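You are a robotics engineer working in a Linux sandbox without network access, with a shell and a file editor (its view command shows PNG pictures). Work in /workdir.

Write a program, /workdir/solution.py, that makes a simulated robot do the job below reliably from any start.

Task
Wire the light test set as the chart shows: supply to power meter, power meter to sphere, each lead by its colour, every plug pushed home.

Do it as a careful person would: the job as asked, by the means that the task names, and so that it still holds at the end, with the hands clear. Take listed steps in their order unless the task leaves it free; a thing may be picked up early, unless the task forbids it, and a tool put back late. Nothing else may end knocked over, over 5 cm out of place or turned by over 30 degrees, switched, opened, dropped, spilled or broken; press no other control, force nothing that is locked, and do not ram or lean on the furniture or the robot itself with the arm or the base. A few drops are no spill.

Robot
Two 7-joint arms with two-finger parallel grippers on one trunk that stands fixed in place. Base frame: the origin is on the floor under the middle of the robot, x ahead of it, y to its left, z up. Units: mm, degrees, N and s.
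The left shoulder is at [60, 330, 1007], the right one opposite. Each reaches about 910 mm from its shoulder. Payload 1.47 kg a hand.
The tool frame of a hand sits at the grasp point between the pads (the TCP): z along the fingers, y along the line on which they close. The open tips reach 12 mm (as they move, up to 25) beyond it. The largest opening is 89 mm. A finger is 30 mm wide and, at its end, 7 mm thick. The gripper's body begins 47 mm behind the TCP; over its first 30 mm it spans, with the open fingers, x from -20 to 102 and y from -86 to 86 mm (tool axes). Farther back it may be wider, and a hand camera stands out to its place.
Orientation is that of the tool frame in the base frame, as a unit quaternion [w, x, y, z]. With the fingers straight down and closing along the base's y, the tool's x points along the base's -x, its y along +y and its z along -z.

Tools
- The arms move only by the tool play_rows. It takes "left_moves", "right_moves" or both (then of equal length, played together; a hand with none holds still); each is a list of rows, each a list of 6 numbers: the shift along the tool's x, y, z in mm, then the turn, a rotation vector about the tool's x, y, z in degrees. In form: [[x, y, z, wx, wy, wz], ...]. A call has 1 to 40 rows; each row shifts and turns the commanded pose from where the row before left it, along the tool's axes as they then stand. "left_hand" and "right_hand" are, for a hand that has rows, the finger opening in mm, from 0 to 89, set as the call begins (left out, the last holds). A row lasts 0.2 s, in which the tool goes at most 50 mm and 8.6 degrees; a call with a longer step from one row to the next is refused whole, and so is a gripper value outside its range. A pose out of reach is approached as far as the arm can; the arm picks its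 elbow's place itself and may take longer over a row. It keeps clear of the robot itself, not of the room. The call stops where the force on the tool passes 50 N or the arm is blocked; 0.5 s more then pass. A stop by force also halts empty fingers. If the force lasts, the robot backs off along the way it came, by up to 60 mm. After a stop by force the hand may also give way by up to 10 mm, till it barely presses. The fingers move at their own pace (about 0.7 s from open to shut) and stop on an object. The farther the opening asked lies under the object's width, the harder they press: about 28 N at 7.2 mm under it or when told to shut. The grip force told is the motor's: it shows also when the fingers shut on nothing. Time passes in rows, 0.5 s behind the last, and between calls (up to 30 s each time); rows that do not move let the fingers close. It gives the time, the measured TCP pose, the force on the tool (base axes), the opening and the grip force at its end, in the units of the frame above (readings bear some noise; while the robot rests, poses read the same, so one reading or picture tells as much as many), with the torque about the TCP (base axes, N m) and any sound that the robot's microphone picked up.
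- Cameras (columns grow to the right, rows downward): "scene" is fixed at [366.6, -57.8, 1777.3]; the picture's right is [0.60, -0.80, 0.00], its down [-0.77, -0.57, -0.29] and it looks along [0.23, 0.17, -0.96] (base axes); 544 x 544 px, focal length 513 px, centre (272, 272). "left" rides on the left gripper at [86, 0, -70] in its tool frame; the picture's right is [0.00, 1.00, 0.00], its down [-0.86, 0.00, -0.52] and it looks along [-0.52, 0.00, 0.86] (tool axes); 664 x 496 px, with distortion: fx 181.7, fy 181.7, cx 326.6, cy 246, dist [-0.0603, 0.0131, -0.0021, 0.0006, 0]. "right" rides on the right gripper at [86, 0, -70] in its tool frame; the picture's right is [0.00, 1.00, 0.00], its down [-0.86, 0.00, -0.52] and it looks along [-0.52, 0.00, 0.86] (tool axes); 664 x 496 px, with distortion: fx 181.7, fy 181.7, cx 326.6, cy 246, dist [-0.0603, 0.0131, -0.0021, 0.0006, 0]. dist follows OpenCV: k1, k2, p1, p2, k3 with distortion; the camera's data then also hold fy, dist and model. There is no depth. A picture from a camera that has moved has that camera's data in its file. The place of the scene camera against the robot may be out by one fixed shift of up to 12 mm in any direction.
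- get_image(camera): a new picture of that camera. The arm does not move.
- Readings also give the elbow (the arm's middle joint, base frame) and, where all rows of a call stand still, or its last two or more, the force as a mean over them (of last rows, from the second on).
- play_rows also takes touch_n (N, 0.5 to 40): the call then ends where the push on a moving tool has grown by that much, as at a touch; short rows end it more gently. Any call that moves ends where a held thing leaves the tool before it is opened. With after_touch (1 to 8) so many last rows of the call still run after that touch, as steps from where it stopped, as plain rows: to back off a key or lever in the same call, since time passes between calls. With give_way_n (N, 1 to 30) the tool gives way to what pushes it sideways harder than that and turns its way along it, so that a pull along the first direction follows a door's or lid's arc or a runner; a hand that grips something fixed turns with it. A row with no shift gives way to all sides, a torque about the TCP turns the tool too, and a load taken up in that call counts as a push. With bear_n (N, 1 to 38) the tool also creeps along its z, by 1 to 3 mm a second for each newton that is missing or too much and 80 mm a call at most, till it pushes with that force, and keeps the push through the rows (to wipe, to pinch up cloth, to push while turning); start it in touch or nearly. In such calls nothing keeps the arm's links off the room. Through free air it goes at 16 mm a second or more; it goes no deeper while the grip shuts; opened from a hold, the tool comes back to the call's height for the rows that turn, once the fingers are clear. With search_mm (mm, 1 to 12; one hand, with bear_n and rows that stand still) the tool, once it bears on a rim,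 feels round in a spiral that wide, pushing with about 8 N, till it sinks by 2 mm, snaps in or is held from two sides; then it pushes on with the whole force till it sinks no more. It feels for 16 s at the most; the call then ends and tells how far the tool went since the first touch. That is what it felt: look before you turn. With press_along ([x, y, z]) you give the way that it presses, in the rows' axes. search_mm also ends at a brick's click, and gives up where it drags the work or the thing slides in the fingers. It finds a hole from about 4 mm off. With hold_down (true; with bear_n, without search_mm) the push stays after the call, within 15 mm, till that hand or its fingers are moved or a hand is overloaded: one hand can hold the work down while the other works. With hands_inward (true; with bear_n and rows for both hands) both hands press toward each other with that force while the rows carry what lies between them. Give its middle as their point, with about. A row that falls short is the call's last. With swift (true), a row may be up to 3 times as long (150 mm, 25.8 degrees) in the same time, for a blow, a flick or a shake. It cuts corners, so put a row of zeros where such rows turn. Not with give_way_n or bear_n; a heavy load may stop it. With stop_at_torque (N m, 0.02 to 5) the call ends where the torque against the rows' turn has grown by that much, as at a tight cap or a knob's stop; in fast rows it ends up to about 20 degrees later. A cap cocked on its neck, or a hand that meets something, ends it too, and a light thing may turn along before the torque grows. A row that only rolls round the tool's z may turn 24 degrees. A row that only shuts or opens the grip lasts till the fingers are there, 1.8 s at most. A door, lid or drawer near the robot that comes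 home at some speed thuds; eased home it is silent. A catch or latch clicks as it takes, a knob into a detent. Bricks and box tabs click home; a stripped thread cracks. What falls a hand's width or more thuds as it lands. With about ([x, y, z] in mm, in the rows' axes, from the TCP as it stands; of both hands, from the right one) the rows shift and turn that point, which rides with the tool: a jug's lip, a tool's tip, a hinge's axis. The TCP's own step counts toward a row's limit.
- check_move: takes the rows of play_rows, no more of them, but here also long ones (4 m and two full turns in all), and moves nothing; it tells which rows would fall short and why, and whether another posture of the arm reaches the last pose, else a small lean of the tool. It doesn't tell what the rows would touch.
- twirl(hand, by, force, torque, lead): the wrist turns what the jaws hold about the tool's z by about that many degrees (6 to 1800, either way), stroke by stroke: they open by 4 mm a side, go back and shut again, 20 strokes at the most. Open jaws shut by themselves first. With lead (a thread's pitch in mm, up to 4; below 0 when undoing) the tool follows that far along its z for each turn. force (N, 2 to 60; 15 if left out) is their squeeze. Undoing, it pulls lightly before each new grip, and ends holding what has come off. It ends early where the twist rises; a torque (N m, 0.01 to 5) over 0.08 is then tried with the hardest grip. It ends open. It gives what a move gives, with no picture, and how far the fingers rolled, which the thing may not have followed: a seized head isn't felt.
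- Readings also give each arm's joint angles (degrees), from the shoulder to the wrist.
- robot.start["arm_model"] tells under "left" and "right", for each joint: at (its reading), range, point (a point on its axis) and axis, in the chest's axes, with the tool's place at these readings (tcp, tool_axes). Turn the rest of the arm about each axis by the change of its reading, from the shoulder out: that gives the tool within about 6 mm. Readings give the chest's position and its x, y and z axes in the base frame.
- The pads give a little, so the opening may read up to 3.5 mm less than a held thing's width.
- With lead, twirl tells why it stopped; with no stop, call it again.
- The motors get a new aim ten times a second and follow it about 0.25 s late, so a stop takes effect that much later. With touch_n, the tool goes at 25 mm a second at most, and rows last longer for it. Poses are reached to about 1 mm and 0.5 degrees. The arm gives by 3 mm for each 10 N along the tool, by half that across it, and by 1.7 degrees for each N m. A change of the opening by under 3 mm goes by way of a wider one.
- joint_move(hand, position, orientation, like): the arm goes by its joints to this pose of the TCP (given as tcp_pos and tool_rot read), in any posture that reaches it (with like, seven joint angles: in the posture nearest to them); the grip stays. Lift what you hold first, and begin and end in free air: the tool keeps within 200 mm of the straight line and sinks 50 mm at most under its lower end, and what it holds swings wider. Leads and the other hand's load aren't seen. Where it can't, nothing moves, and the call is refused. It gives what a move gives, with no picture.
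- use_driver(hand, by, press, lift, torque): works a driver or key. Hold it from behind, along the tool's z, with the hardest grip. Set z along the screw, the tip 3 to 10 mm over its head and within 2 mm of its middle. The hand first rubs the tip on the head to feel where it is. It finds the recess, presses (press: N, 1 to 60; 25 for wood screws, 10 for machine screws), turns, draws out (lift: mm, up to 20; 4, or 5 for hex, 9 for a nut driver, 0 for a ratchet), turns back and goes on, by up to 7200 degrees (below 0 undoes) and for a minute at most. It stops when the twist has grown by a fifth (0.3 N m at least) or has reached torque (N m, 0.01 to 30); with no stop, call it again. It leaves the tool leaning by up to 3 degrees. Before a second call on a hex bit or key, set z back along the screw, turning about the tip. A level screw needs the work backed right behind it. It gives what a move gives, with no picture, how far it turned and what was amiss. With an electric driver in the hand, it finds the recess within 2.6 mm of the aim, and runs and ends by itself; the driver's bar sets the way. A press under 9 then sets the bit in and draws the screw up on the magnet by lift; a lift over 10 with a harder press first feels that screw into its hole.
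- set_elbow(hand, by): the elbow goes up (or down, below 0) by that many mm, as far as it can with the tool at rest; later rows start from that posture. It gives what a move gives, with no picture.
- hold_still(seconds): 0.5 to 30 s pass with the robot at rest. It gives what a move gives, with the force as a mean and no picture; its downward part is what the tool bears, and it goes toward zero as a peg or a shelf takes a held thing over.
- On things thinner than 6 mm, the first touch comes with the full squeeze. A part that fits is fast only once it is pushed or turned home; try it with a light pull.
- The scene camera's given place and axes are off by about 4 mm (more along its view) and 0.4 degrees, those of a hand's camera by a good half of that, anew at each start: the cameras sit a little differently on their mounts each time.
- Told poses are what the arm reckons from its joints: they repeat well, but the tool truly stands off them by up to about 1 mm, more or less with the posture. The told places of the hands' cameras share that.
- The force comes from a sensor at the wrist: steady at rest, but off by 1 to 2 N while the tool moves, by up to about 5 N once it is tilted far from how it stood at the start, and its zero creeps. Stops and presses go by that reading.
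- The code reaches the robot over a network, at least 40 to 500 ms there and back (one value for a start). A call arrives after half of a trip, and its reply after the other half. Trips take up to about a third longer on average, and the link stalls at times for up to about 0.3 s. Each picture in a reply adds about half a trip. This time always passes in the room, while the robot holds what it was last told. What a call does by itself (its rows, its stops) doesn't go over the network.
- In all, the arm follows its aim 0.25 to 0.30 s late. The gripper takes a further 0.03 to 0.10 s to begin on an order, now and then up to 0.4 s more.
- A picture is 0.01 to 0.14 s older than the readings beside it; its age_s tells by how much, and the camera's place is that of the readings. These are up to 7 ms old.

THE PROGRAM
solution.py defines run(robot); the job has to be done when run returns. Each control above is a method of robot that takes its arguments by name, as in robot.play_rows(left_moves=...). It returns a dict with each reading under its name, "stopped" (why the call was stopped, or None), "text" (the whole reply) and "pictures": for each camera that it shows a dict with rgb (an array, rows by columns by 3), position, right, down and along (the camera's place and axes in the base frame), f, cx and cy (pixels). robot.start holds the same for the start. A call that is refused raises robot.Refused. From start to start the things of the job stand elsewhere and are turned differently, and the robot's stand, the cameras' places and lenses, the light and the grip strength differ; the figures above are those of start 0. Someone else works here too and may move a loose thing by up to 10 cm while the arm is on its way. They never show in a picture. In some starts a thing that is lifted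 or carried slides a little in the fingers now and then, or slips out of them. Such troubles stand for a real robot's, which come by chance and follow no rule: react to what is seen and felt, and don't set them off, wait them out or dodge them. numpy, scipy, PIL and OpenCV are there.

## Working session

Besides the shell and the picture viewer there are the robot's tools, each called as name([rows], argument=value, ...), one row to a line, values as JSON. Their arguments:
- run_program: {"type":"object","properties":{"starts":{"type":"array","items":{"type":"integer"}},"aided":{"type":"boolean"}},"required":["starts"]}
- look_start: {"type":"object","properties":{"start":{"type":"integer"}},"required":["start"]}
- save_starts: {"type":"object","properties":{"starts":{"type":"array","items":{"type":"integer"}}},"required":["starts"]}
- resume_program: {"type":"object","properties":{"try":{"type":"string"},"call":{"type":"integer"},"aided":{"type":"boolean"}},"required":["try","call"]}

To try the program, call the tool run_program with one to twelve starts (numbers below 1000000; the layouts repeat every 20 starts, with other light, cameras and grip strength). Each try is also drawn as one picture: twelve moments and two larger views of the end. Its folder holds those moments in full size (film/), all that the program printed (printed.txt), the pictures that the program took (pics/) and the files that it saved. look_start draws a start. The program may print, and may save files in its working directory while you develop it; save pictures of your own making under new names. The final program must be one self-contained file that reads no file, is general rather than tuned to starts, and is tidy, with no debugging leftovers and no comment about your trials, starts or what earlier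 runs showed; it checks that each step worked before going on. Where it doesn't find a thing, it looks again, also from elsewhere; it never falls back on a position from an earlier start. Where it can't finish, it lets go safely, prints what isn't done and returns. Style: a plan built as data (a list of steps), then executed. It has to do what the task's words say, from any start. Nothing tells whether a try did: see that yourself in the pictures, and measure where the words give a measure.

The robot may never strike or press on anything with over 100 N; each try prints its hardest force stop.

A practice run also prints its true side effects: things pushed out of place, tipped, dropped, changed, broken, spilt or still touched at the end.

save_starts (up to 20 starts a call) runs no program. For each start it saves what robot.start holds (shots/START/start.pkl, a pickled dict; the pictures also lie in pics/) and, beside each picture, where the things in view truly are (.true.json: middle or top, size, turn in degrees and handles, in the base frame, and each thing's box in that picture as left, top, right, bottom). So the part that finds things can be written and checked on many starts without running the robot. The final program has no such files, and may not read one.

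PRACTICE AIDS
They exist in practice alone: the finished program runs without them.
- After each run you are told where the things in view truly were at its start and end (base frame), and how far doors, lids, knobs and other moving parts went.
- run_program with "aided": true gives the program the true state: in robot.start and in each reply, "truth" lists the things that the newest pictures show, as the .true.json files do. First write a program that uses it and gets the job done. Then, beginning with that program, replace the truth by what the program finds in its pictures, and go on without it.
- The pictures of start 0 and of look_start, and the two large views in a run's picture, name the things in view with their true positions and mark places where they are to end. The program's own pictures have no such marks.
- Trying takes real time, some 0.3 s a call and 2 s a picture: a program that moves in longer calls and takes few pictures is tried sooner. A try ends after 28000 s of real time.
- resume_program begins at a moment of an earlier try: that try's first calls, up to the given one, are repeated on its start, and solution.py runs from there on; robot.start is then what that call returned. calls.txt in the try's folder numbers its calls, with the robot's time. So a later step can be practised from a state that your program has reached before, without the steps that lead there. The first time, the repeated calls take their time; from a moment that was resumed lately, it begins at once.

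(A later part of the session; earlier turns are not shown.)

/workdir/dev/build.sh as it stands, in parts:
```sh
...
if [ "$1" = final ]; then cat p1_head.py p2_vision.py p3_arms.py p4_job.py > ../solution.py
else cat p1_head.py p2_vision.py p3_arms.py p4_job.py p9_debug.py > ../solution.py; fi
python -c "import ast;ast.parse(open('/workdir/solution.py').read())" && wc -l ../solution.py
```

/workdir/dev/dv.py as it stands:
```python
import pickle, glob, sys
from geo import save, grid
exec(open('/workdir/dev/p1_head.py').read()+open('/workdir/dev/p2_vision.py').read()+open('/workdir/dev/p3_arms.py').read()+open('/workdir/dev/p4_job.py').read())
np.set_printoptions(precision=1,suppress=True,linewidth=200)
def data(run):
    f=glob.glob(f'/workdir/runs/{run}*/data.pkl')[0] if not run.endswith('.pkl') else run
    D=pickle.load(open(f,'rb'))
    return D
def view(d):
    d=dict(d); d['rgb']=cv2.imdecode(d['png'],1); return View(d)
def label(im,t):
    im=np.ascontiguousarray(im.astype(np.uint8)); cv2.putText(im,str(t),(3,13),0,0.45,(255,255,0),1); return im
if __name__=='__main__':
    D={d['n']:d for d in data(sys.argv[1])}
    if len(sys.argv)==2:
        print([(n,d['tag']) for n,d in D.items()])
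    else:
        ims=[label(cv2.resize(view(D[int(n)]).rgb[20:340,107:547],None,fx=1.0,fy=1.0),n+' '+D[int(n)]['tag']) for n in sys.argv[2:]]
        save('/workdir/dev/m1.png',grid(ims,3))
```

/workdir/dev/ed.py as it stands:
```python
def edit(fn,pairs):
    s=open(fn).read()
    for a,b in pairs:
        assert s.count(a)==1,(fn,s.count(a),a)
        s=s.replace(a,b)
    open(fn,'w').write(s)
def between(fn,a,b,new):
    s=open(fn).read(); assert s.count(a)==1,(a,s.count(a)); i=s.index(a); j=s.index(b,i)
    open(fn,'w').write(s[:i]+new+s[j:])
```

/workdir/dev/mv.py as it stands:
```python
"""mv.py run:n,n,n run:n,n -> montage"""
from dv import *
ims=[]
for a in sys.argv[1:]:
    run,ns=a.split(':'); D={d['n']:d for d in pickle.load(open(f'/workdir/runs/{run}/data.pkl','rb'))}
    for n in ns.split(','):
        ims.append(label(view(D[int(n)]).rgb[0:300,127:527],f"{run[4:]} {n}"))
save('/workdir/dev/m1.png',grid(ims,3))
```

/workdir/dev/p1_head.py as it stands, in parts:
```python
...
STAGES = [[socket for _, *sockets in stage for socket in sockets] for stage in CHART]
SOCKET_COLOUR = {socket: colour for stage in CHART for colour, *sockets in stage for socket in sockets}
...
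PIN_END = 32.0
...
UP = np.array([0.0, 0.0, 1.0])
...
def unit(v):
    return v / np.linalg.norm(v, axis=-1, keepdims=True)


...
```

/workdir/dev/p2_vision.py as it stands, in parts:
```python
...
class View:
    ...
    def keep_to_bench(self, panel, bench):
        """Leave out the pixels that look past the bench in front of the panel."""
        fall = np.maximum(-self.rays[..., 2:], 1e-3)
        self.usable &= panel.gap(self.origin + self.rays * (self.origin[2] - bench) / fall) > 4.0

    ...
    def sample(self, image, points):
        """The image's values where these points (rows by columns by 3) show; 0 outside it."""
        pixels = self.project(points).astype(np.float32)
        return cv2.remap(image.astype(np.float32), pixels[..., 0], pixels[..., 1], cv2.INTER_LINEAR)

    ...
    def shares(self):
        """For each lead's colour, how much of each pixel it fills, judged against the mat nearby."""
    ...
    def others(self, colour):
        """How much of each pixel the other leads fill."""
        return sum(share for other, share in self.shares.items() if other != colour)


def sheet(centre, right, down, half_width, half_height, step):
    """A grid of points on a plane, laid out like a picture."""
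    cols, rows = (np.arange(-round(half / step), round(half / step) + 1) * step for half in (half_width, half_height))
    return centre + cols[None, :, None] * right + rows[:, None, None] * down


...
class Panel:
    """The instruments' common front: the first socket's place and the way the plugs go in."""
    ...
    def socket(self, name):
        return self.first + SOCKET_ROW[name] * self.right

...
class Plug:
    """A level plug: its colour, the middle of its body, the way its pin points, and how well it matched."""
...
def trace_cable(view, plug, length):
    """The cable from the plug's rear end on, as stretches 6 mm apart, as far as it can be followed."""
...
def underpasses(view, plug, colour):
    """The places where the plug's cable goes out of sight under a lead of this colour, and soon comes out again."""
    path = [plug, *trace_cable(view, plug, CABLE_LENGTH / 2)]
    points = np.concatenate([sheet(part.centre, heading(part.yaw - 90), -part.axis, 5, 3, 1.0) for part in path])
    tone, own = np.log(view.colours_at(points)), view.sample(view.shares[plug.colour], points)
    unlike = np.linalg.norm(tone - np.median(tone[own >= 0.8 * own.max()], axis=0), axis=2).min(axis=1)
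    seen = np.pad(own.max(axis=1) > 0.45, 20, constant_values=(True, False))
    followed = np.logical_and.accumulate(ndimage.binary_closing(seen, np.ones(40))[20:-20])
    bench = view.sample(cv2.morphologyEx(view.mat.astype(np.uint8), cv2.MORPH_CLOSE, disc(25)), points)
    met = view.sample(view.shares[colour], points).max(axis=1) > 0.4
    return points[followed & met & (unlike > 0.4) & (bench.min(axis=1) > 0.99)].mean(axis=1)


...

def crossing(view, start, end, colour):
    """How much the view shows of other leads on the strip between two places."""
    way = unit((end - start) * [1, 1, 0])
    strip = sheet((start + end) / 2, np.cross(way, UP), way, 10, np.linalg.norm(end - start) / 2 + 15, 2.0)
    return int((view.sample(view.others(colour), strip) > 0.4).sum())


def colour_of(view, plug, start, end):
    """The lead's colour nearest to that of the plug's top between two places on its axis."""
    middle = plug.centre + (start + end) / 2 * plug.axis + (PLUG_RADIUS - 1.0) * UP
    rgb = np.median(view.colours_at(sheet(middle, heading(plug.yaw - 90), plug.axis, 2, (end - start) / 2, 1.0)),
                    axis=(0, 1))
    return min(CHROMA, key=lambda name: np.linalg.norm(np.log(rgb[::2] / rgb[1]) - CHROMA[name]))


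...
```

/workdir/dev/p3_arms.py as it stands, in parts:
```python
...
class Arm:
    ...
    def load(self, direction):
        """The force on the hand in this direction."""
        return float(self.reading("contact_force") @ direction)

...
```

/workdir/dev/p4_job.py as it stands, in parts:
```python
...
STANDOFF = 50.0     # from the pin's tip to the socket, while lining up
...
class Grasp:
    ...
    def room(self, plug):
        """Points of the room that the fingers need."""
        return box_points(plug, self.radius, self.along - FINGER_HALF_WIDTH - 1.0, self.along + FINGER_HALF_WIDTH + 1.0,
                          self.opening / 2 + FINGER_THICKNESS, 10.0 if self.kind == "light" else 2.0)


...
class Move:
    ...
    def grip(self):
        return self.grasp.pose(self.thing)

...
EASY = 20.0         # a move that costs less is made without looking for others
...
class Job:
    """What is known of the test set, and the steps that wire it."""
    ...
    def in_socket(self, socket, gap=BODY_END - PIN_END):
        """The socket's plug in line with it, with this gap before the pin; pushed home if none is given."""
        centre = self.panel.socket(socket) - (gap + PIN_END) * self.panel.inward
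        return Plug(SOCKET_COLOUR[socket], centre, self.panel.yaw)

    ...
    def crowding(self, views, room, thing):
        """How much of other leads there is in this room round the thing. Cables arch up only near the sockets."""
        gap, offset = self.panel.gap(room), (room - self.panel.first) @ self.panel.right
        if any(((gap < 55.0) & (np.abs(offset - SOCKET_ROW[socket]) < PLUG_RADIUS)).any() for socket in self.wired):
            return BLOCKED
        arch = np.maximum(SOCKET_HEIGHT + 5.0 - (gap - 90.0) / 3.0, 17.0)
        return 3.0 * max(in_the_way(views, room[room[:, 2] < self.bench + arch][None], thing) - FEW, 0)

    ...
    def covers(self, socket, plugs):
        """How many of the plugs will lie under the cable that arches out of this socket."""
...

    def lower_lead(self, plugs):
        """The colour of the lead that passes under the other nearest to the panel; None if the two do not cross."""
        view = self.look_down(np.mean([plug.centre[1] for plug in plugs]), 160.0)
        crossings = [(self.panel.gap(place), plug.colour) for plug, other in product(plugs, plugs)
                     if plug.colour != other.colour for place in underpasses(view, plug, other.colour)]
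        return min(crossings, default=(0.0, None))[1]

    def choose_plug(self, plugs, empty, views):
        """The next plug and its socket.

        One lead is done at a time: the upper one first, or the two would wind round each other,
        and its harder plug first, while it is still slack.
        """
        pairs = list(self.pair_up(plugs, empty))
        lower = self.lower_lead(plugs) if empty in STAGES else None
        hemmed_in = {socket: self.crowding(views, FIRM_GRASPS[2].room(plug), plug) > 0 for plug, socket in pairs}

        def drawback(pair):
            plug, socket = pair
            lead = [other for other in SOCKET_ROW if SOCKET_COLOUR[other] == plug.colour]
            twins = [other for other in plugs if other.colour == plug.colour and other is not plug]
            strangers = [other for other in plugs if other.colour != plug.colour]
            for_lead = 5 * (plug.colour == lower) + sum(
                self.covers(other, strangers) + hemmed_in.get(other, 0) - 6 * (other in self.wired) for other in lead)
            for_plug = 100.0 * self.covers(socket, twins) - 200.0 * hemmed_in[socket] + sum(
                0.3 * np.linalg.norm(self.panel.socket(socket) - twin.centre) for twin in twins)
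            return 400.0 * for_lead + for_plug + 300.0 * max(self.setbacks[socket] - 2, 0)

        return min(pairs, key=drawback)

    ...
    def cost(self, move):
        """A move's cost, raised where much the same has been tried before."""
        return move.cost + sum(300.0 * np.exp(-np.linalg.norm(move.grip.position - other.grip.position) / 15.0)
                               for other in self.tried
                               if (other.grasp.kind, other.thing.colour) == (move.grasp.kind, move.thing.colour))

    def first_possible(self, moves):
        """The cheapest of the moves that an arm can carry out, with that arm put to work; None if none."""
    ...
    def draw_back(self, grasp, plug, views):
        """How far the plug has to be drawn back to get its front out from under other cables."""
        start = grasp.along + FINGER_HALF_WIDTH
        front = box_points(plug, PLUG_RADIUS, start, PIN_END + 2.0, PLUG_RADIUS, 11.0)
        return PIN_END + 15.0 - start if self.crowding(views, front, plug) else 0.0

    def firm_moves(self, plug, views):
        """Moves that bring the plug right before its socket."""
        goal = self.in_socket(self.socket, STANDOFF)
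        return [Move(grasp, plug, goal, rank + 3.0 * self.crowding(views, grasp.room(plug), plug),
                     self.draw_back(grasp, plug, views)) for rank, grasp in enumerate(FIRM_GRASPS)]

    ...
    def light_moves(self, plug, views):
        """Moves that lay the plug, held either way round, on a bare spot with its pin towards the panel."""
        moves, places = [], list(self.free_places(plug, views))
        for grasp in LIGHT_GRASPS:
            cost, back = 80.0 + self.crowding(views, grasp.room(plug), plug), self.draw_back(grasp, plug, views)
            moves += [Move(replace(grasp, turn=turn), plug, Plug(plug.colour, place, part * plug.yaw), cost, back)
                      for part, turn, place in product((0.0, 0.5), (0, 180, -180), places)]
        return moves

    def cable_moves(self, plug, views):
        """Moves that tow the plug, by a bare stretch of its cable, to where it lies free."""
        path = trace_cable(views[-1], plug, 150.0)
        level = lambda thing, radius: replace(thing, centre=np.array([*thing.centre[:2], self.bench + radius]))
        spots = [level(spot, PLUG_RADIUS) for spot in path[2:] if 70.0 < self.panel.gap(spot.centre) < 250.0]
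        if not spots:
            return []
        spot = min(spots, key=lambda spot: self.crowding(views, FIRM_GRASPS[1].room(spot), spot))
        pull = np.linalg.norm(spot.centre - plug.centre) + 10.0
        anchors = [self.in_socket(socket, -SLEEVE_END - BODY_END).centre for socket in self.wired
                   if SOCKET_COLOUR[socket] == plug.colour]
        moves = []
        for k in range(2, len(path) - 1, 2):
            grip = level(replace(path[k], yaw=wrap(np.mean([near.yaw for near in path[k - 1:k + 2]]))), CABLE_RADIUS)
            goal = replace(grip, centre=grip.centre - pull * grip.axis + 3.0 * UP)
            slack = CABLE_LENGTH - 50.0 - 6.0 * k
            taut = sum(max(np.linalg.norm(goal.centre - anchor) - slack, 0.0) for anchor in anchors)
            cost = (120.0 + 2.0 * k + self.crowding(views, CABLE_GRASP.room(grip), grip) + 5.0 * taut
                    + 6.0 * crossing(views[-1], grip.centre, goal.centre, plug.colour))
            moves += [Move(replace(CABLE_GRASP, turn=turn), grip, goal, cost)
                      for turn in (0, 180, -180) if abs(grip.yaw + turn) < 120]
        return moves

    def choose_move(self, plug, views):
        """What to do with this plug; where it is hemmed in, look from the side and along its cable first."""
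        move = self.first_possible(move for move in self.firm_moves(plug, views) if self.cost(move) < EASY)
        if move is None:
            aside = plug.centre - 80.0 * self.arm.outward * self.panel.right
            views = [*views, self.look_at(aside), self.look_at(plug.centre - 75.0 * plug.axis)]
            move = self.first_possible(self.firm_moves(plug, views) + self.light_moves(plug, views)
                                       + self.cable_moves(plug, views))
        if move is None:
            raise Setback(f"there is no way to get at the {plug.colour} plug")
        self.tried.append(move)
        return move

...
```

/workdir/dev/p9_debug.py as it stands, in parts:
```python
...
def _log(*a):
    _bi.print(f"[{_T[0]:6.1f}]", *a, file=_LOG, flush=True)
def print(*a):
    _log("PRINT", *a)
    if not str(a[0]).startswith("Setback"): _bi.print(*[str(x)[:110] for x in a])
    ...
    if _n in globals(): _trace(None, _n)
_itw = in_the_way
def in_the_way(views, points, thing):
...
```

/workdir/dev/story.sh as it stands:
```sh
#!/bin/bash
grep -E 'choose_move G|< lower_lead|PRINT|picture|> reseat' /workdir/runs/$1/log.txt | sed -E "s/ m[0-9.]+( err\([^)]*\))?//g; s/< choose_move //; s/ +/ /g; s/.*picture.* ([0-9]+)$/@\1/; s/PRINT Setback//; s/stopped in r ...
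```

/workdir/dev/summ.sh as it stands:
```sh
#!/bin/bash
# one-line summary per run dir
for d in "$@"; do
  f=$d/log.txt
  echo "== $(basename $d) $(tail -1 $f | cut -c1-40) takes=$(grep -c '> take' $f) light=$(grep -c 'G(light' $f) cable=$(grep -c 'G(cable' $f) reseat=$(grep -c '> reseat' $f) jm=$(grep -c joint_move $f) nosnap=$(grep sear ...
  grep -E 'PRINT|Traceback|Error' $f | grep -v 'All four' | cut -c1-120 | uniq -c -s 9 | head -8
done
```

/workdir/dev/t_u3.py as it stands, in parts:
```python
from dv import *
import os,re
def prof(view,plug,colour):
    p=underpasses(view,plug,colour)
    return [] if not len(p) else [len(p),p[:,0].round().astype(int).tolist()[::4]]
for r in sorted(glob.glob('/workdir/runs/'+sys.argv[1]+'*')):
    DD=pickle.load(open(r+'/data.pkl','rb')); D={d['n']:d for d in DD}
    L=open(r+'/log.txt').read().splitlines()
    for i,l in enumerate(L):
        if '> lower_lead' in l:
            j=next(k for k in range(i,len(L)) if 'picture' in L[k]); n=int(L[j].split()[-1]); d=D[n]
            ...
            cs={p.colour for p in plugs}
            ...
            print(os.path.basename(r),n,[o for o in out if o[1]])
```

```bash
cd /workdir/dev && ./summ.sh ../runs/014_start*; ./story.sh 014_start38
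```

```text
== 014_start21 [ 437.5] real seconds 708 takes=8 light=0 cable=0 reseat=0 jm=2 nosnap=0 falseshows=0
== 014_start22 [ 568.7] real seconds 918 takes=13 light=2 cable=2 reseat=0 jm=3 nosnap=0 falseshows=0
      1 [ 180.3] PRINT Setback: the fingers did not come down on the bench.
      1 [ 213.5] PRINT Setback: the fingers shut to 2.9 mm, which is not the width they went for.
== 014_start23 [ 531.5] real seconds 914 takes=12 light=2 cable=1 reseat=0 jm=2 nosnap=0 falseshows=0
      1 [ 272.6] PRINT Setback: the fingers did not come down on the bench.
      1 [ 299.5] PRINT Setback: a finger came down on something.
== 014_start24 [ 443.2] real seconds 708 takes=8 light=0 cable=0 reseat=0 jm=2 nosnap=0 falseshows=0
== 014_start25 [ 539.7] real seconds 877 takes=11 light=1 cable=2 reseat=0 jm=2 nosnap=0 falseshows=0
== 014_start26 [ 456.9] real seconds 723 takes=8 light=0 cable=0 reseat=0 jm=2 nosnap=0 falseshows=0
== 014_start31 [ 437.3] real seconds 703 takes=8 light=0 cable=0 reseat=0 jm=2 nosnap=0 falseshows=0
== 014_start32 [ 557.7] real seconds 827 takes=9 light=0 cable=1 reseat=0 jm=2 nosnap=0 falseshows=0
== 014_start33 [ 470.1] real seconds 796 takes=10 light=1 cable=1 reseat=0 jm=2 nosnap=0 falseshows=0
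      1 [ 136.7] PRINT Setback: the fingers shut to 2.8 mm, which is not the width they went for.
== 014_start35 [ 464.6] real seconds 725 takes=8 light=0 cable=0 reseat=0 jm=2 nosnap=0 falseshows=0
== 014_start38 [ 833.1] real seconds 1415 takes=16 light=2 cable=2 reseat=0 jm=4 nosnap=0 falseshows=0
      1 [ 368.3] PRINT Setback: the right arm was stopped: stopped in row 13 (right hand): the force on the tool changed by as m
      1 [ 418.3] PRINT Setback: the fingers did not come down on the bench.
      1 [ 542.1] PRINT Setback: the left arm was stopped: stopped in row 14 (left hand): the force on the tool changed by as muc
      1 [ 594.6] PRINT Setback: the right arm was stopped: stopped in row 9 (right hand): the force on the tool changed by as mu
      1 [ 640.7] PRINT Setback: the right arm was stopped: stopped in row 8 (right hand): the force on the tool changed by as mu
      1 [ 697.1] PRINT Setback: the right arm was stopped: stopped in row 10 (right hand): the held thing left the tool; the com
== 014_start47 [ 507.2] real seconds 816 takes=9 light=0 cable=1 reseat=0 jm=2 nosnap=0 falseshows=0
@5 @10 @12 @16 @23 @26 @29
[ 40.1] G(firm o26 t10 a-5 c1.2 r0) cost 0 back 0 <red [616.9 213.6 748.4] 0> to [582.4 160.8 781.4] 0 @37 @48 @51
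[ 86.4] G(firm o26 t10 a-5 c1.2 r0) cost 0 back 0 <red [618.3 112.6 746.9] -0> to [582.5 -4.2 779.9] 0 @59 @69 @72
[ 133.8] G(firm o21 t10 a-5 c1.2 r0) cost 1 back 0 <black [523.4 -33.1 746.6] -27> to [582.5 -59.2 779.6] 0 @82 @97 @104
[ 193.5] G(firm o26 t10 a-5 c1.2 r0) cost 0 back 0 <black [573.3 60.9 746.9] -33> to [582.4 100.8 779.9] 0 @112 @127 @134 @138 @141
[ 256.1] G(firm o26 t10 a-5 c1.2 r0) cost 0 back 0 <blue [ 520.5 -270.7 746.9] -24> to [ 582.5 -194.2 779.9] 0 @149 @160 @163
[ 299.5] G(firm o26 t10 a-5 c1.2 r0) cost 0 back 0 <blue [ 478.8 -367. 747.1] -49> to [ 582.5 -299.2 780.1] 0 @171 @181 @184 @187 @190
[ 347.1] G(firm o26 t10 a-12 c1.2 r0) cost 6 back 44 <yellow [603.9 -54.2 747.1] -29> to [ 582.5 -139.2 780.1] 0
[ 368.3] : the right arm was stopped:  @209 @212 @215 @218
[ 410.1] G(firm o21 t10 a-5 c1.2 r0) cost 1 back 0 <yellow [604.5 -88. 747.1] -18> to [ 582.5 -139.2 780.1] 0
[ 418.3] : the fingers did not come down on the bench. @228 @231 @234 @237
[ 436.7] G(cable o17 t2 a0 c0.5 r0) cost 152 back 0 <yellow [492.5 -28.8 742.1] -30> to [445.7 -1.8 745.1] -30 @251 @254
[ 465.6] G(firm o26 t10 a-5 c1.2 r0) cost 0 back 0 <yellow [ 553.7 -151.1 747.1] -30> to [ 582.5 -359.2 780.1] 0 @262 @273 @276 @279 @282
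[ 523.9] G(firm o26 t10 a-5 c1.2 r0) cost 0 back 0 <yellow [559.4 -64.7 747.2] 66> to [ 582.5 -139.2 780.2] 0
[ 542.1] : the left arm was stopped:  @301 @306 @309 @312
[ 578.3] G(firm o26 t10 a-5 c1.2 r0) cost 0 back 0 <yellow [ 579.1 -109.4 747.1] 19> to [ 582.5 -139.2 780.1] 0
[ 594.6] : the right arm was stopped:  @329 @332 @335 @338
[ 624.7] G(light o26 t4 a-5 c4.8 r0) cost 80 back 0 <yellow [ 585. -114.5 747.2] 25> to [ 514.7 -108.9 759.2] 0
[ 640.7] : the right arm was stopped:  @356 @359 @362 @365
[ 679.6] G(light o26 t14 a6 c4.8 r-180) cost 80 back 0 <yellow [544. -68.5 747.2] 78> to [ 480.3 -135.8 759.2] 0
[ 697.1] : the right arm was stopped:  @380 @383 @386 @389
[ 726.7] G(cable o17 t2 a0 c0.5 r0) cost 124 back 0 <yellow [ 516.5 -126.1 742.2] 77> to [ 504.7 -178.7 745.2] 77 @407 @410 @413 @416
[ 771.4] G(firm o26 t10 a-5 c1.2 r0) cost 0 back 0 <yellow [ 513.4 -134.9 747.2] 76> to [ 582.5 -139.2 780.2] 0 @427 @441 @444
[ 833.1] PRINT All four leads are wired as the chart shows. 
```

```bash
cd /workdir/dev && python mv.py 014_start38:29,72,104,134,181,209,251,273,301,329,380,441
```

```text
(no output)
```

View /workdir/dev/m1.png

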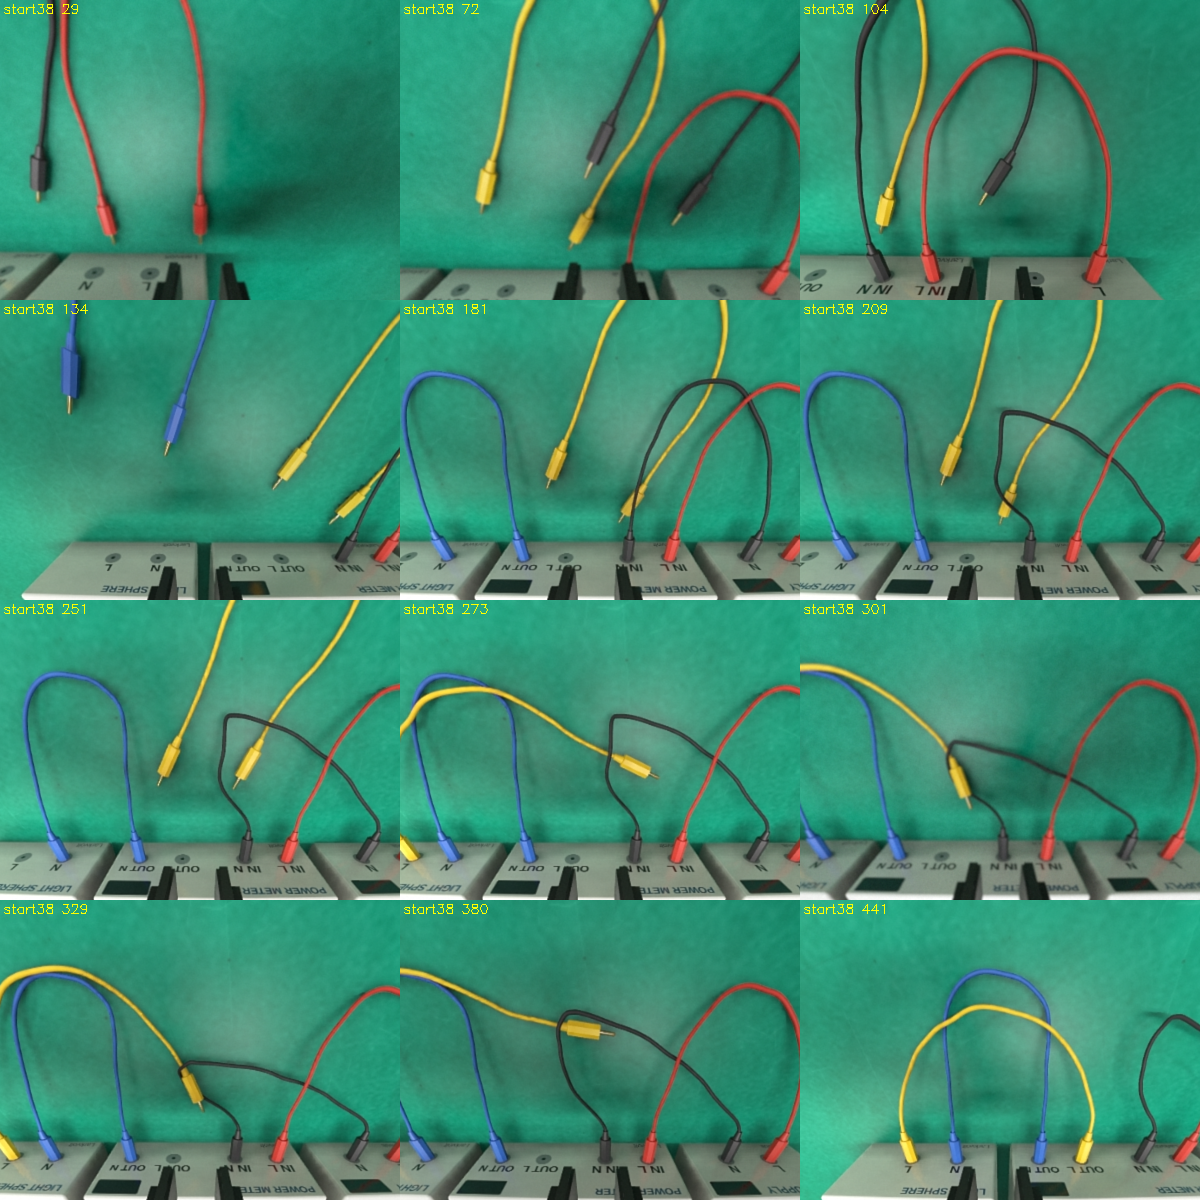

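```bash
cd /workdir/dev && for s in 22 23 33 25; do echo "-- $s"; ./story.sh 014_start$s | grep -B1 -E 'light|cable|\] :|cost [1-9]' | grep -v '^--' | cut -c1-150; done; grep -B5 'shut to 2.8' ../runs/014_start33/log.txt | cut -c1-190;  grep -B5 'shut to 2.9' ../runs/014_start22/log.txt | cut -c1-190
```

```text
-- 22
[ 88.1] G(firm o26 t10 a-5 c1.2 r0) cost 0 back 0 <black [596.7 -26.3 747.2] -10> to [584.8 49.6 780.2] 0 @62 @72 @75 @78 @81
[ 136.1] G(light o20 t4 a6 c4.8 r0) cost 101 back 0 <red [503.9 -57.4 747.1] -19> to [527.3 -32.4 759.1] -0 @94 @97 @100 @103
[ 171.5] G(firm o18 t10 a-5 c1.2 r0) cost 29 back 0 <red [541.1 39.9 747.1] -21> to [584.7 109.6 780.1] 0
[ 180.3] : the fingers did not come down on the bench. @113 @116 @119 @122
[ 200.2] G(light o20 t14 a-14 c4.8 r0) cost 113 back 0 <red [540.9 39.9 747.1] -21> to [533.8 108.7 759.1] -0
[ 213.5] : the fingers shut to 2.9 mm, which is not the width they went for. @134 @137 @140 @143
[ 233.7] G(cable o17 t2 a0 c0.5 r0) cost 124 back 0 <red [500.2 57.1 742.1] -20> to [449.5 75.6 745.1] -20 @157 @160
[ 395.2] G(firm o26 t10 a-5 c1.2 r0) cost 0 back 0 <yellow [ 560.2 -277.1 747.1] -21> to [ 585.3 -410.4 780.1] 0 @238 @248 @251 @254 @257
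[ 443.2] G(cable o17 t2 a0 c0.5 r0) cost 124 back 0 <blue [ 500. -390.1 742.2] 22> to [ 449.9 -410.3 745.2] 22 @271 @274
-- 23
[ 77.8] G(firm o26 t10 a-5 c1.2 r0) cost 0 back 0 <red [569.9 141. 747.4] -6> to [586. 45.5 780.4] -0 @57 @68 @71 @74 @77
[ 128.4] G(firm o18 t10 a-5 c1.2 r0) cost 65 back 0 <black [529.8 100.3 746.9] 8> to [586. 150.5 779.9] -0 @85 @95 @98
[ 218.2] G(firm o26 t10 a-5 c1.2 r0) cost 0 back 0 <blue [ 561.7 -386. 747. ] 2> to [ 585.8 -249.5 780. ] -0 @136 @146 @149 @152 @155
[ 264.7] G(firm o18 t10 a-12 c1.2 r0) cost 8 back 0 <blue [ 559.1 -281. 747.2] -16> to [ 585.9 -144.5 780.2] -0
[ 272.6] : the fingers did not come down on the bench. @165 @168 @171 @174
[ 290.4] G(light o20 t4 a-14 c4.8 r0) cost 80 back 0 <blue [ 558.8 -281.1 747.2] -17> to [ 539.3 -166.8 759.2] -0
[ 299.5] : a finger came down on something. @184 @187 @190 @193
[ 317.5] G(cable o17 t2 a0 c0.5 r0) cost 132 back 0 <blue [ 493.8 -262.5 742.2] -9> to [ 440.6 -253.8 745.2] -9 @207 @210
[ 347.4] G(firm o26 t10 a-5 c1.2 r0) cost 0 back 0 <blue [ 508.8 -260. 747.2] -11> to [ 585.9 -144.5 780.2] -0 @218 @230 @233 @236 @239
[ 397.1] G(light o20 t4 a6 c4.8 r0) cost 104 back 0 <yellow [ 563.8 -119.6 747.3] 10> to [535.9 -90.6 759.3] 0 @252 @255
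-- 33
[ 78.5] G(firm o26 t10 a-5 c1.2 r0) cost 0 back 0 <black [593.8 56.1 747.2] -7> to [581.3 150.7 780.2] 0 @57 @68 @71 @74 @77
[ 124.0] G(light o26 t4 a6 c4.8 r0) cost 110 back 0 <red [561.7 135.6 747.2] -11> to [536.6 54.6 759.2] -0
[ 136.7] : the fingers shut to 2.8 mm, which is not the width they went for. @89 @92 @95 @98
[ 153.8] G(cable o17 t2 a0 c0.5 r0) cost 124 back 0 <red [518.7 143.8 742.2] -11> to [465.6 154. 745.2] -11 @112 @115
[ 323.9] G(firm o26 t10 a-5 c1.2 r0) cost 0 back 0 <blue [ 605.6 -347.6 747.2] -18> to [ 581.7 -249.3 780.2] 0 @197 @207 @210
[ 366.2] G(firm o18 t10 a-5 c1.2 r0) cost 2 back 0 <yellow [560. 10.2 747.2] -19> to [581.5 -89.3 780.2] 0 @218 @229 @232
-- 25
[ 87.3] G(firm o26 t10 a-5 c1.2 r0) cost 0 back 0 <red [515.5 70.3 747.1] 4> to [532.7 -6.5 780.1] -0 @57 @67 @70 @73 @76
[ 139.1] G(cable o17 t2 a0 c0.5 r0) cost 124 back 0 <black [424. 8.4 742.1] 7> to [370.4 1.4 745.1] 7 @90 @96 @99 @102
[ 180.3] G(light o26 t4 a6 c4.8 r0) cost 80 back 0 <black [478.4 -85.2 747.1] 10> to [486.5 -59.3 759.1] 0 @115 @118
[ 356.5] G(firm o26 t10 a-5 c1.2 r0) cost 0 back 0 <yellow [ 522. -133.4 746.7] 31> to [ 532.4 -141.5 779.7] -0 @198 @208 @211 @214 @217
[ 403.0] G(cable o17 t2 a0 c0.5 r0) cost 128 back 0 <blue [ 454.3 -321.6 741.7] 4> to [ 394.5 -325.6 744.7] 4 @231 @234
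[ 433.4] G(firm o26 t10 a-5 c1.2 r0) cost 0 back 0 <blue [ 519.4 -415.7 746.7] 5> to [ 532. -301.5 779.7] -0 @242 @253 @256
[ 485.4] G(firm o18 t10 a-5 c1.2 r0) cost 2 back 37 <blue [ 452.1 -314.4 746.7] -7> to [ 532.3 -196.5 779.7] -0 @264 @276 @279
[ 126.8]     #79 play_rows l 5 {'left_hand': 26.0} p [565.9 134.7 831.2] ytr [-11.1   3.8   0. ] F [0.3 0.3 0.4] w 25.6 J [ -38   48 -135] 
[ 129.3]     #80 play_rows l 4 {'touch_n': 7.0} p [566.2 135.2 790.9] ytr [-11.1   3.8   0. ] F [0.3 0.5 0.2] w 25.6 J [ -35   50 -133] 
[ 132.8]     #81 play_rows l 14 {'touch_n': 3.0} p [566.5 134.9 772.2] ytr [-11.1   3.8   0. ] F [1.3 0.5 1.5] w 25.6 J [ -34   52 -132] 
[ 134.3]     #82 play_rows l 3 {'left_hand': 0.0} p [566.8 131.2 778.9] ytr [-10.9   4.1  -0.4] F [-1.1 -2.4 13.3] w 2.8 J [ -34   51 -132] 
[ 136.7]     #83 play_rows l 3 {'left_hand': 26.0} p [566.5 131.3 779.7] ytr [-10.8   4.   -0.4] F [0.2 0.4 0. ] w 26.0 J [ -34   51 -132] 
[ 136.7] PRINT Setback: the fingers shut to 2.8 mm, which is not the width they went for.
[ 203.5]     #124 play_rows r 7 {'right_hand': 20.0} p [522.1  47.1 832.8] ytr [-21.5  13.9  -0.3] F [-0.1  0.2  0.1] w 19.5 J [ -3  47 -80] 
[ 205.9]     #125 play_rows r 4 {'touch_n': 7.0} p [522.1  46.5 792.5] ytr [-21.   13.9   0.2] F [ 0.  -0.1 -0.2] w 19.5 J [ -2  50 -78] 
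[ 209.4]     #126 play_rows r 14 {'touch_n': 3.0} p [521.5  47.4 773. ] ytr [-21.   13.9   0.1] F [ 0.6 -0.1  0.9] w 19.5 J [ -1  52 -77] 
[ 211.0]     #127 play_rows r 3 {'right_hand': 0.0} p [521.4  48.7 776.8] ytr [-21.1  14.1   0.3] F [-1.6 -1.5  7.5] w 2.9 J [ -1  51 -76] 
[ 213.5]     #128 play_rows r 3 {'right_hand': 20.0} p [520.9  48.4 778. ] ytr [-21.1  14.1   0.3] F [-0.1  0.3 -0.2] w 19.5 J [ -1  51 -77] 
[ 213.5] PRINT Setback: the fingers shut to 2.9 mm, which is not the width they went for.
```

```bash
cd /workdir/dev && python - <<'E'
from ed import *
between('p2_vision.py','def crossing(view, start, end, colour):','def colour_of(','''def crossing(view, share, start, end):
    """How much of the strip between two places is filled by these shares of the view's pixels."""
    way = unit((end - start) * [1, 1, 0])
    strip = sheet((start + end) / 2, np.cross(way, UP), way, 10, np.linalg.norm(end - start) / 2 + 15, 2.0)
    return int((view.sample(share, strip) > 0.4).sum())


''')
edit('p2_vision.py',[('-part.axis, 5, 3, 1.0) for part in path])','-part.axis, 8, 3, 1.0) for part in path])')])
edit('p4_job.py',[
('''    def lower_lead(self, plugs):''','''    def traps(self, views, plug, socket):
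        """Where the plug's cable runs under a finished lead of the other stage that it would hook on its way."""
        stage = next(stage for stage in STAGES if socket in stage)
        colours = {SOCKET_COLOUR[other] for other in self.wired.difference(stage)}
        return [place for view, colour in product(views, colours)
                if crossing(view, view.shares[colour], plug.centre, self.in_socket(socket, STANDOFF).centre)
                for place in underpasses(view, plug, colour)]

    def lower_lead(self, plugs):'''),
('''        One lead is done at a time: the upper one first, or the two would wind round each other,
        and its harder plug first, while it is still slack.
        """
''','''        One lead is done at a time: the upper one first, or the two would wind round each other. Its harder
        plug goes first, while the lead is slack, but a trapped one last: by then it can be towed out sideways.
        """
'''),
('''plug) > 0 for plug, socket in pairs}
''','''plug) > 0 for plug, socket in pairs}
        trapped = {socket for plug, socket in pairs if self.traps(views, plug, socket)}
'''),
('''            for_lead = 5 * (plug.colour == lower) + sum(
                self.covers(other, strangers) + hemmed_in.get(other, 0) - 6 * (other in self.wired) for other in lead)
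            for_plug = 100.0 * self.covers(socket, twins) - 200.0 * hemmed_in[socket] + sum(
                0.3 * np.linalg.norm(self.panel.socket(socket) - twin.centre) for twin in twins)
''','''            for_lead = (5 * (plug.colour == lower) - 6 * len(self.wired.intersection(lead))
                        - 3 * bool(trapped.intersection(lead))
                        + sum(self.covers(other, strangers) + hemmed_in.get(other, 0) for other in lead))
            for_plug = (100.0 * self.covers(socket, twins) - 200.0 * hemmed_in[socket] + 400.0 * (socket in trapped)
                        + sum(0.3 * np.linalg.norm(self.panel.socket(socket) - twin.centre) for twin in twins))
'''),
('''            cost, back = 80.0 + self.crowding(views, grasp.room(plug), plug), self.draw_back(grasp, plug, views)
''','''            cost, back = 80.0 + 2.0 * self.crowding(views, grasp.room(plug), plug), self.draw_back(grasp, plug, views)
'''),
('''    def cable_moves(self, plug, views):
        """Moves that tow the plug, by a bare stretch of its cable, to where it lies free."""
        path = trace_cable(views[-1], plug, 150.0)
''','''    def cable_moves(self, plug, views, traps):
        """Moves that tow the plug, by a bare stretch of its cable, past the traps to where it lies free."""
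        view, path = views[-1], trace_cable(views[-1], plug, 150.0)
        last = max((k for k, trap in product(range(len(path)), traps)
                    if np.linalg.norm((path[k].centre - trap)[:2]) < PIN_END), default=1)
'''),
('for spot in path[2:] if 70.0','for spot in path[last + 1:] if 70.0'),
('6.0 * crossing(views[-1], grip.centre, goal.centre, plug.colour))','6.0 * crossing(view, view.others(plug.colour), grip.centre, goal.centre))'),
('''        move = self.first_possible(move for move in self.firm_moves(plug, views) if self.cost(move) < EASY)
''','''        traps = self.traps(views, plug, self.socket)
        move = self.first_possible(move for move in self.firm_moves(plug, views)
                                   if self.cost(move) < EASY and not traps)
'''),
('''            move = self.first_possible(self.firm_moves(plug, views) + self.light_moves(plug, views)
                                       + self.cable_moves(plug, views))
''','''            lifts = [replace(lift, cost=lift.cost + 400.0 * bool(traps))
                     for lift in self.firm_moves(plug, views) + self.light_moves(plug, views)]
            move = self.first_possible(lifts + self.cable_moves(plug, views, traps))
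'''),
])
edit('p9_debug.py',[('''_itw = in_the_way''','''_tr = Job.traps
def _traps(self, views, plug, socket):
    r = _tr(self, views, plug, socket)
    if r: _log("   TRAPS", socket, len(r), np.mean(r, axis=0))
    return r
Job.traps = _traps
_itw = in_the_way''')])
E
sed -i 's/< lower_lead|/< lower_lead|TRAPS|/' story.sh
python t_u3.py 014 | grep -v '\[\]$'
cat > t_tr.py <<'E'
from dv import *
import os,re
for r in sorted(glob.glob('/workdir/runs/'+sys.argv[1]+'*')):
    D={d['n']:d for d in pickle.load(open(r+'/data.pkl','rb'))}
    views=[]; out=[]
    for l in open(r+'/log.txt'):
        if '> locate' in l: views=[]
        if 'picture' in l:
            d=D[int(l.split()[-1])]
            if d['tag']=='look_down' and len(d['wired'])>=4:
                v=view(d); v.lens=(d['f'],d['fy'],d['cx'],d['cy']); P=Panel(d['first'],d['yaw']); v.keep_to_bench(P,d['bench']); views.append(v)
        if '< look_again' in l and 'yellow' in l:
            c,p,y=re.findall(r'<(\w+) \[([^\]]*)\] (-?\d+)',l)[0]; plug=Plug(c,np.array([float(x) for x in p.split()]),float(y))
            j=Job.__new__(Job); j.panel=P; j.wired=d['wired']; j.bench=d['bench']
            t=[len(j.traps([v],plug,d['socket'])) for v in views]
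            if sum(t): out.append((d['n'],t))
    print(os.path.basename(r),out)
E
python t_tr.py 014; python t_tr.py 013; python t_tr.py 012; ./build.sh;  awk 'length>120{print FILENAME": "FNR": "length}' p[1-4]*.py
```

```text
014_start22 25 [('red', [6, [425, 422]])]
014_start47 120 [('yellow', [7, [385, 383]]), ('blue', [12, [445, 443, 440]])]
014_start21 []
014_start22 []
014_start23 []
014_start24 []
014_start25 []
014_start26 []
014_start31 []
014_start32 []
014_start33 []
014_start35 []
014_start38 [(184, [5, 5]), (212, [5, 9]), (231, [6, 5]), (276, [4, 5]), (332, [0, 1]), (359, [6, 7])]
014_start47 []
013_start20 []
013_start27 []
013_start28 []
013_start29 []
013_start30 []
013_start34 []
013_start37 []
013_start39 []
012_start13 []
012_start14 []
012_start2 []
012_start6 []
012_start7 [(163, [4, 0])]
012_start8 []
1415 ../solution.py
```

run_program(starts=[38,58,53,52,40,41,45,36])

```text
start 38: the program ran to its end; ended at 511 s after 271 calls; force stops 0; side effects: none; picture: runs/015_start38/film.png
truly, at the start (base frame, mm): red lead middle [506.0, 162.0, 742.0]; red plug middle [620.0, 213.0, 747.0], turned -90.0 degrees; red plug middle [620.0, 113.0, 747.0], turned -90.0 degrees; black lead middle [447.0, 62.0, 744.0]; black plug middle [572.0, 57.0, 747.0], turned -116.0 degrees; black plug middle [525.0, -35.0, 747.0], turned -117.0 degrees; yellow lead middle [483.0, -47.0, 742.0]; yellow plug middle [605.0, -56.0, 747.0], turned -119.0 degrees; yellow plug middle [560.0, -145.0, 747.0], turned -119.0 degrees; blue lead middle [398.0, -273.0, 742.0]; blue plug middle [522.0, -272.0, 747.0], turned -114.0 degrees; blue plug middle [482.0, -364.0, 747.0], turned -114.0 degrees
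truly, at the end (base frame, mm): red lead middle [544.0, 78.0, 760.0]; red plug middle [652.0, 160.0, 780.0], turned -90.0 degrees; red plug middle [652.0, -5.0, 780.0], turned -90.0 degrees; black lead middle [544.0, 18.0, 759.0]; black plug middle [652.0, 100.0, 780.0], turned -90.0 degrees; black plug middle [652.0, -60.0, 780.0], turned -90.0 degrees; yellow lead middle [551.0, -254.0, 761.0]; yellow plug middle [652.0, -140.0, 780.0], turned -90.0 degrees; yellow plug middle [652.0, -360.0, 780.0], turned -90.0 degrees; blue lead middle [541.0, -254.0, 759.0]; blue plug middle [652.0, -195.0, 780.0], turned -90.0 degrees
All four leads are wired as the chart shows.

start 58: the program ran to its end; ended at 468 s after 230 calls; force stops 0; side effects: none; picture: runs/015_start58/film.png
truly, at the start (base frame, mm): red lead middle [506.0, 162.0, 742.0]; red plug middle [620.0, 213.0, 747.0], turned -90.0 degrees; red plug middle [620.0, 113.0, 747.0], turned -90.0 degrees; black lead middle [447.0, 62.0, 744.0]; black plug middle [572.0, 57.0, 747.0], turned -116.0 degrees; black plug middle [525.0, -35.0, 747.0], turned -117.0 degrees; yellow lead middle [483.0, -47.0, 742.0]; yellow plug middle [605.0, -56.0, 747.0], turned -119.0 degrees; yellow plug middle [560.0, -145.0, 747.0], turned -119.0 degrees; blue lead middle [398.0, -273.0, 742.0]; blue plug middle [522.0, -272.0, 747.0], turned -114.0 degrees; blue plug middle [482.0, -364.0, 747.0], turned -114.0 degrees
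truly, at the end (base frame, mm): red lead middle [544.0, 78.0, 760.0]; red plug middle [652.0, 160.0, 780.0], turned -90.0 degrees; red plug middle [652.0, -5.0, 780.0], turned -90.0 degrees; black lead middle [544.0, 18.0, 759.0]; black plug middle [652.0, 100.0, 780.0], turned -91.0 degrees; black plug middle [652.0, -60.0, 780.0], turned -90.0 degrees; yellow lead middle [551.0, -250.0, 763.0]; yellow plug middle [652.0, -140.0, 780.0], turned -91.0 degrees; yellow plug middle [652.0, -360.0, 780.0], turned -90.0 degrees; blue lead middle [541.0, -248.0, 758.0]; blue plug middle [652.0, -195.0, 780.0], turned -90.0 degrees; blue plug middle [652.0, -300.0, 780.0], turned -90.0 degrees
All four leads are wired as the chart shows.

start 53: the program ran to its end; ended at 679 s after 357 calls; force stops 0; side effects: none; picture: runs/015_start53/film.png
truly, at the start (base frame, mm): red lead middle [464.0, 206.0, 742.0]; red plug middle [586.0, 233.0, 747.0], turned -102.0 degrees; red plug middle [566.0, 135.0, 747.0], turned -102.0 degrees; black lead middle [479.0, 11.0, 742.0]; black plug middle [596.0, 55.0, 747.0], turned -93.0 degrees; black plug middle [590.0, -45.0, 747.0], turned -93.0 degrees; yellow lead middle [442.0, -27.0, 743.0]; yellow plug middle [561.0, 6.0, 747.0], turned -98.0 degrees; yellow plug middle [548.0, -93.0, 747.0], turned -98.0 degrees; blue lead middle [488.0, -311.0, 742.0]; blue plug middle [595.0, -248.0, 747.0], turned -83.0 degrees; blue plug middle [607.0, -347.0, 747.0], turned -83.0 degrees
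truly, at the end (base frame, mm): red lead middle [544.0, 127.0, 759.0]; red plug middle [652.0, 210.0, 780.0], turned -90.0 degrees; red plug middle [652.0, 45.0, 780.0], turned -90.0 degrees; black lead middle [568.0, 24.0, 767.0]; black plug middle [651.0, 150.0, 780.0], turned -89.0 degrees; black plug middle [651.0, -10.0, 780.0], turned -90.0 degrees; yellow lead middle [550.0, -201.0, 764.0]; yellow plug middle [652.0, -90.0, 780.0], turned -90.0 degrees; yellow plug middle [652.0, -310.0, 780.0], turned -90.0 degrees; blue lead middle [541.0, -194.0, 758.0]; blue plug middle [652.0, -145.0, 780.0], turned -90.0 degrees; blue plug middle [652.0, -250.0, 780.0], turned -90.0 degrees
All four leads are wired as the chart shows.

start 52: the program ran to its end; ended at 491 s after 241 calls; force stops 0; side effects: none; picture: runs/015_start52/film.png
truly, at the start (base frame, mm): red lead middle [318.0, 297.0, 742.0]; red plug middle [419.0, 369.0, 747.0], turned -79.0 degrees; red plug middle [439.0, 271.0, 747.0], turned -79.0 degrees; black lead middle [374.0, 84.0, 742.0]; black plug middle [467.0, 166.0, 747.0], turned -72.0 degrees; black plug middle [497.0, 72.0, 747.0], turned -75.0 degrees; yellow lead middle [361.0, 8.0, 744.0]; yellow plug middle [484.0, 9.0, 747.0], turned -115.0 degrees; yellow plug middle [445.0, -84.0, 747.0], turned -115.0 degrees; blue lead middle [299.0, -171.0, 742.0]; blue plug middle [422.0, -152.0, 747.0], turned -105.0 degrees; blue plug middle [396.0, -249.0, 747.0], turned -105.0 degrees
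truly, at the end (base frame, mm): red lead middle [444.0, 226.0, 761.0]; red plug middle [552.0, 310.0, 780.0], turned -90.0 degrees; red plug middle [552.0, 145.0, 780.0], turned -90.0 degrees; black lead middle [444.0, 169.0, 760.0]; black plug middle [552.0, 250.0, 780.0], turned -90.0 degrees; black plug middle [552.0, 90.0, 780.0], turned -90.0 degrees; yellow lead middle [451.0, -99.0, 759.0]; yellow plug middle [552.0, 10.0, 780.0], turned -90.0 degrees; yellow plug middle [552.0, -210.0, 780.0], turned -90.0 degrees; blue lead middle [441.0, -106.0, 760.0]; blue plug middle [552.0, -45.0, 780.0], turned -91.0 degrees; blue plug middle [552.0, -150.0, 780.0], turned -90.0 degrees
All four leads are wired as the chart shows.

start 40: the program ran to its end; ended at 475 s after 243 calls; force stops 0; side effects: none; picture: runs/015_start40/film.png
truly, at the start (base frame, mm): red lead middle [397.0, 124.0, 739.0]; red plug middle [491.0, 205.0, 747.0], turned -73.0 degrees; red plug middle [519.0, 109.0, 747.0], turned -73.0 degrees; black lead middle [509.0, 59.0, 745.0]; black plug middle [600.0, 137.0, 747.0], turned -71.0 degrees; black plug middle [632.0, 42.0, 747.0], turned -71.0 degrees; yellow lead middle [502.0, -46.0, 742.0]; yellow plug middle [620.0, -8.0, 747.0], turned -96.0 degrees; yellow plug middle [610.0, -107.0, 747.0], turned -96.0 degrees; blue lead middle [445.0, -261.0, 742.0]; blue plug middle [554.0, -201.0, 747.0], turned -85.0 degrees; blue plug middle [563.0, -301.0, 747.0], turned -85.0 degrees
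truly, at the end (base frame, mm): red lead middle [594.0, 180.0, 759.0]; red plug middle [702.0, 260.0, 780.0], turned -90.0 degrees; red plug middle [702.0, 95.0, 780.0], turned -89.0 degrees; black lead middle [595.0, 123.0, 761.0]; black plug middle [702.0, 200.0, 780.0], turned -90.0 degrees; black plug middle [702.0, 40.0, 780.0], turned -90.0 degrees; yellow lead middle [602.0, -149.0, 760.0]; yellow plug middle [702.0, -40.0, 780.0], turned -90.0 degrees; yellow plug middle [702.0, -260.0, 780.0], turned -90.0 degrees; blue lead middle [591.0, -143.0, 759.0]; blue plug middle [702.0, -95.0, 780.0], turned -90.0 degrees; blue plug middle [702.0, -200.0, 780.0], turned -90.0 degrees
All four leads are wired as the chart shows.

start 41: the program ran to its end; ended at 618 s after 260 calls; force stops 0; side effects: none; picture: runs/015_start41/film.png
truly, at the start (base frame, mm): red lead middle [449.0, 257.0, 742.0]; red plug middle [572.0, 277.0, 747.0], turned -105.0 degrees; red plug middle [546.0, 180.0, 747.0], turned -105.0 degrees; black lead middle [429.0, -39.0, 743.0]; black plug middle [556.0, -39.0, 747.0], turned -112.0 degrees; black plug middle [513.0, -128.0, 747.0], turned -114.0 degrees; yellow lead middle [482.0, -97.0, 742.0]; yellow plug middle [605.0, -112.0, 747.0], turned -121.0 degrees; yellow plug middle [554.0, -198.0, 747.0], turned -121.0 degrees; blue lead middle [449.0, -289.0, 742.0]; blue plug middle [565.0, -243.0, 747.0], turned -92.0 degrees; blue plug middle [561.0, -343.0, 747.0], turned -92.0 degrees
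truly, at the end (base frame, mm): red lead middle [544.0, 125.0, 760.0]; red plug middle [652.0, 210.0, 780.0], turned -90.0 degrees; red plug middle [652.0, 45.0, 780.0], turned -90.0 degrees; black lead middle [543.0, 69.0, 761.0]; black plug middle [652.0, 150.0, 780.0], turned -90.0 degrees; black plug middle [652.0, -10.0, 780.0], turned -90.0 degrees; yellow lead middle [551.0, -199.0, 760.0]; yellow plug middle [652.0, -90.0, 780.0], turned -90.0 degrees; yellow plug middle [652.0, -310.0, 780.0], turned -91.0 degrees; blue lead middle [541.0, -191.0, 759.0]; blue plug middle [652.0, -145.0, 780.0], turned -90.0 degrees; blue plug middle [652.0, -250.0, 780.0], turned -90.0 degrees
All four leads are wired as the chart shows.

start 45: the program ran to its end; ended at 1173 s after 728 calls; force stops 0; side effects: none; picture: runs/015_start45/film.png
truly, at the start (base frame, mm): red lead middle [401.0, 114.0, 742.0]; red plug middle [511.0, 172.0, 747.0], turned -86.0 degrees; red plug middle [518.0, 72.0, 747.0], turned -86.0 degrees; black lead middle [364.0, -49.0, 743.0]; black plug middle [470.0, 15.0, 747.0], turned -82.0 degrees; black plug middle [483.0, -84.0, 747.0], turned -82.0 degrees; yellow lead middle [397.0, -115.0, 742.0]; yellow plug middle [520.0, -133.0, 747.0], turned -122.0 degrees; yellow plug middle [467.0, -218.0, 747.0], turned -122.0 degrees; blue lead middle [405.0, -377.0, 742.0]; blue plug middle [514.0, -316.0, 747.0], turned -85.0 degrees; blue plug middle [523.0, -416.0, 747.0], turned -85.0 degrees
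truly, at the end (base frame, mm): red lead middle [494.0, 79.0, 760.0]; red plug middle [602.0, 160.0, 780.0], turned -90.0 degrees; red plug middle [602.0, -5.0, 780.0], turned -90.0 degrees; black lead middle [449.0, 61.0, 752.0]; black plug middle [602.0, 100.0, 780.0], turned -90.0 degrees; black plug middle [493.0, -53.0, 747.0], turned -114.0 degrees; yellow lead middle [397.0, -115.0, 742.0]; yellow plug middle [520.0, -133.0, 747.0], turned -122.0 degrees; yellow plug middle [467.0, -218.0, 747.0], turned -122.0 degrees; blue lead middle [405.0, -377.0, 742.0]; blue plug middle [514.0, -316.0, 747.0], turned -85.0 degrees; blue plug middle [523.0, -416.0, 747.0], turned -85.0 degrees
Not done: wire the supply to the power meter; look those leads over; wire the power meter to the sphere; look

start 36: the program ran to its end; ended at 527 s after 272 calls; force stops 0; side effects: none; picture: runs/015_start36/film.png
truly, at the start (base frame, mm): red lead middle [488.0, 290.0, 742.0]; red plug middle [603.0, 334.0, 747.0], turned -92.0 degrees; red plug middle [599.0, 262.0, 747.0], turned -76.0 degrees; black lead middle [536.0, 180.0, 742.0]; black plug middle [661.0, 182.0, 747.0], turned -113.0 degrees; black plug middle [621.0, 91.0, 747.0], turned -113.0 degrees; yellow lead middle [480.0, 45.0, 742.0]; yellow plug middle [603.0, 28.0, 747.0], turned -122.0 degrees; yellow plug middle [550.0, -57.0, 747.0], turned -122.0 degrees; blue lead middle [490.0, -248.0, 742.0]; blue plug middle [587.0, -171.0, 747.0], turned -75.0 degrees; blue plug middle [613.0, -268.0, 747.0], turned -75.0 degrees
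truly, at the end (base frame, mm): red lead middle [594.0, 228.0, 760.0]; red plug middle [702.0, 310.0, 780.0], turned -90.0 degrees; red plug middle [702.0, 145.0, 780.0], turned -90.0 degrees; black lead middle [593.0, 167.0, 760.0]; black plug middle [702.0, 250.0, 780.0], turned -90.0 degrees; black plug middle [702.0, 90.0, 780.0], turned -90.0 degrees; yellow lead middle [606.0, -87.0, 762.0]; yellow plug middle [702.0, 10.0, 780.0], turned -90.0 degrees; yellow plug middle [702.0, -210.0, 780.0], turned -89.0 degrees; blue lead middle [594.0, -120.0, 758.0]; blue plug middle [702.0, -45.0, 780.0], turned -89.0 degrees; blue plug middle [702.0, -150.0, 780.0], turned -89.0 degrees
All four leads are wired as the chart shows.
```

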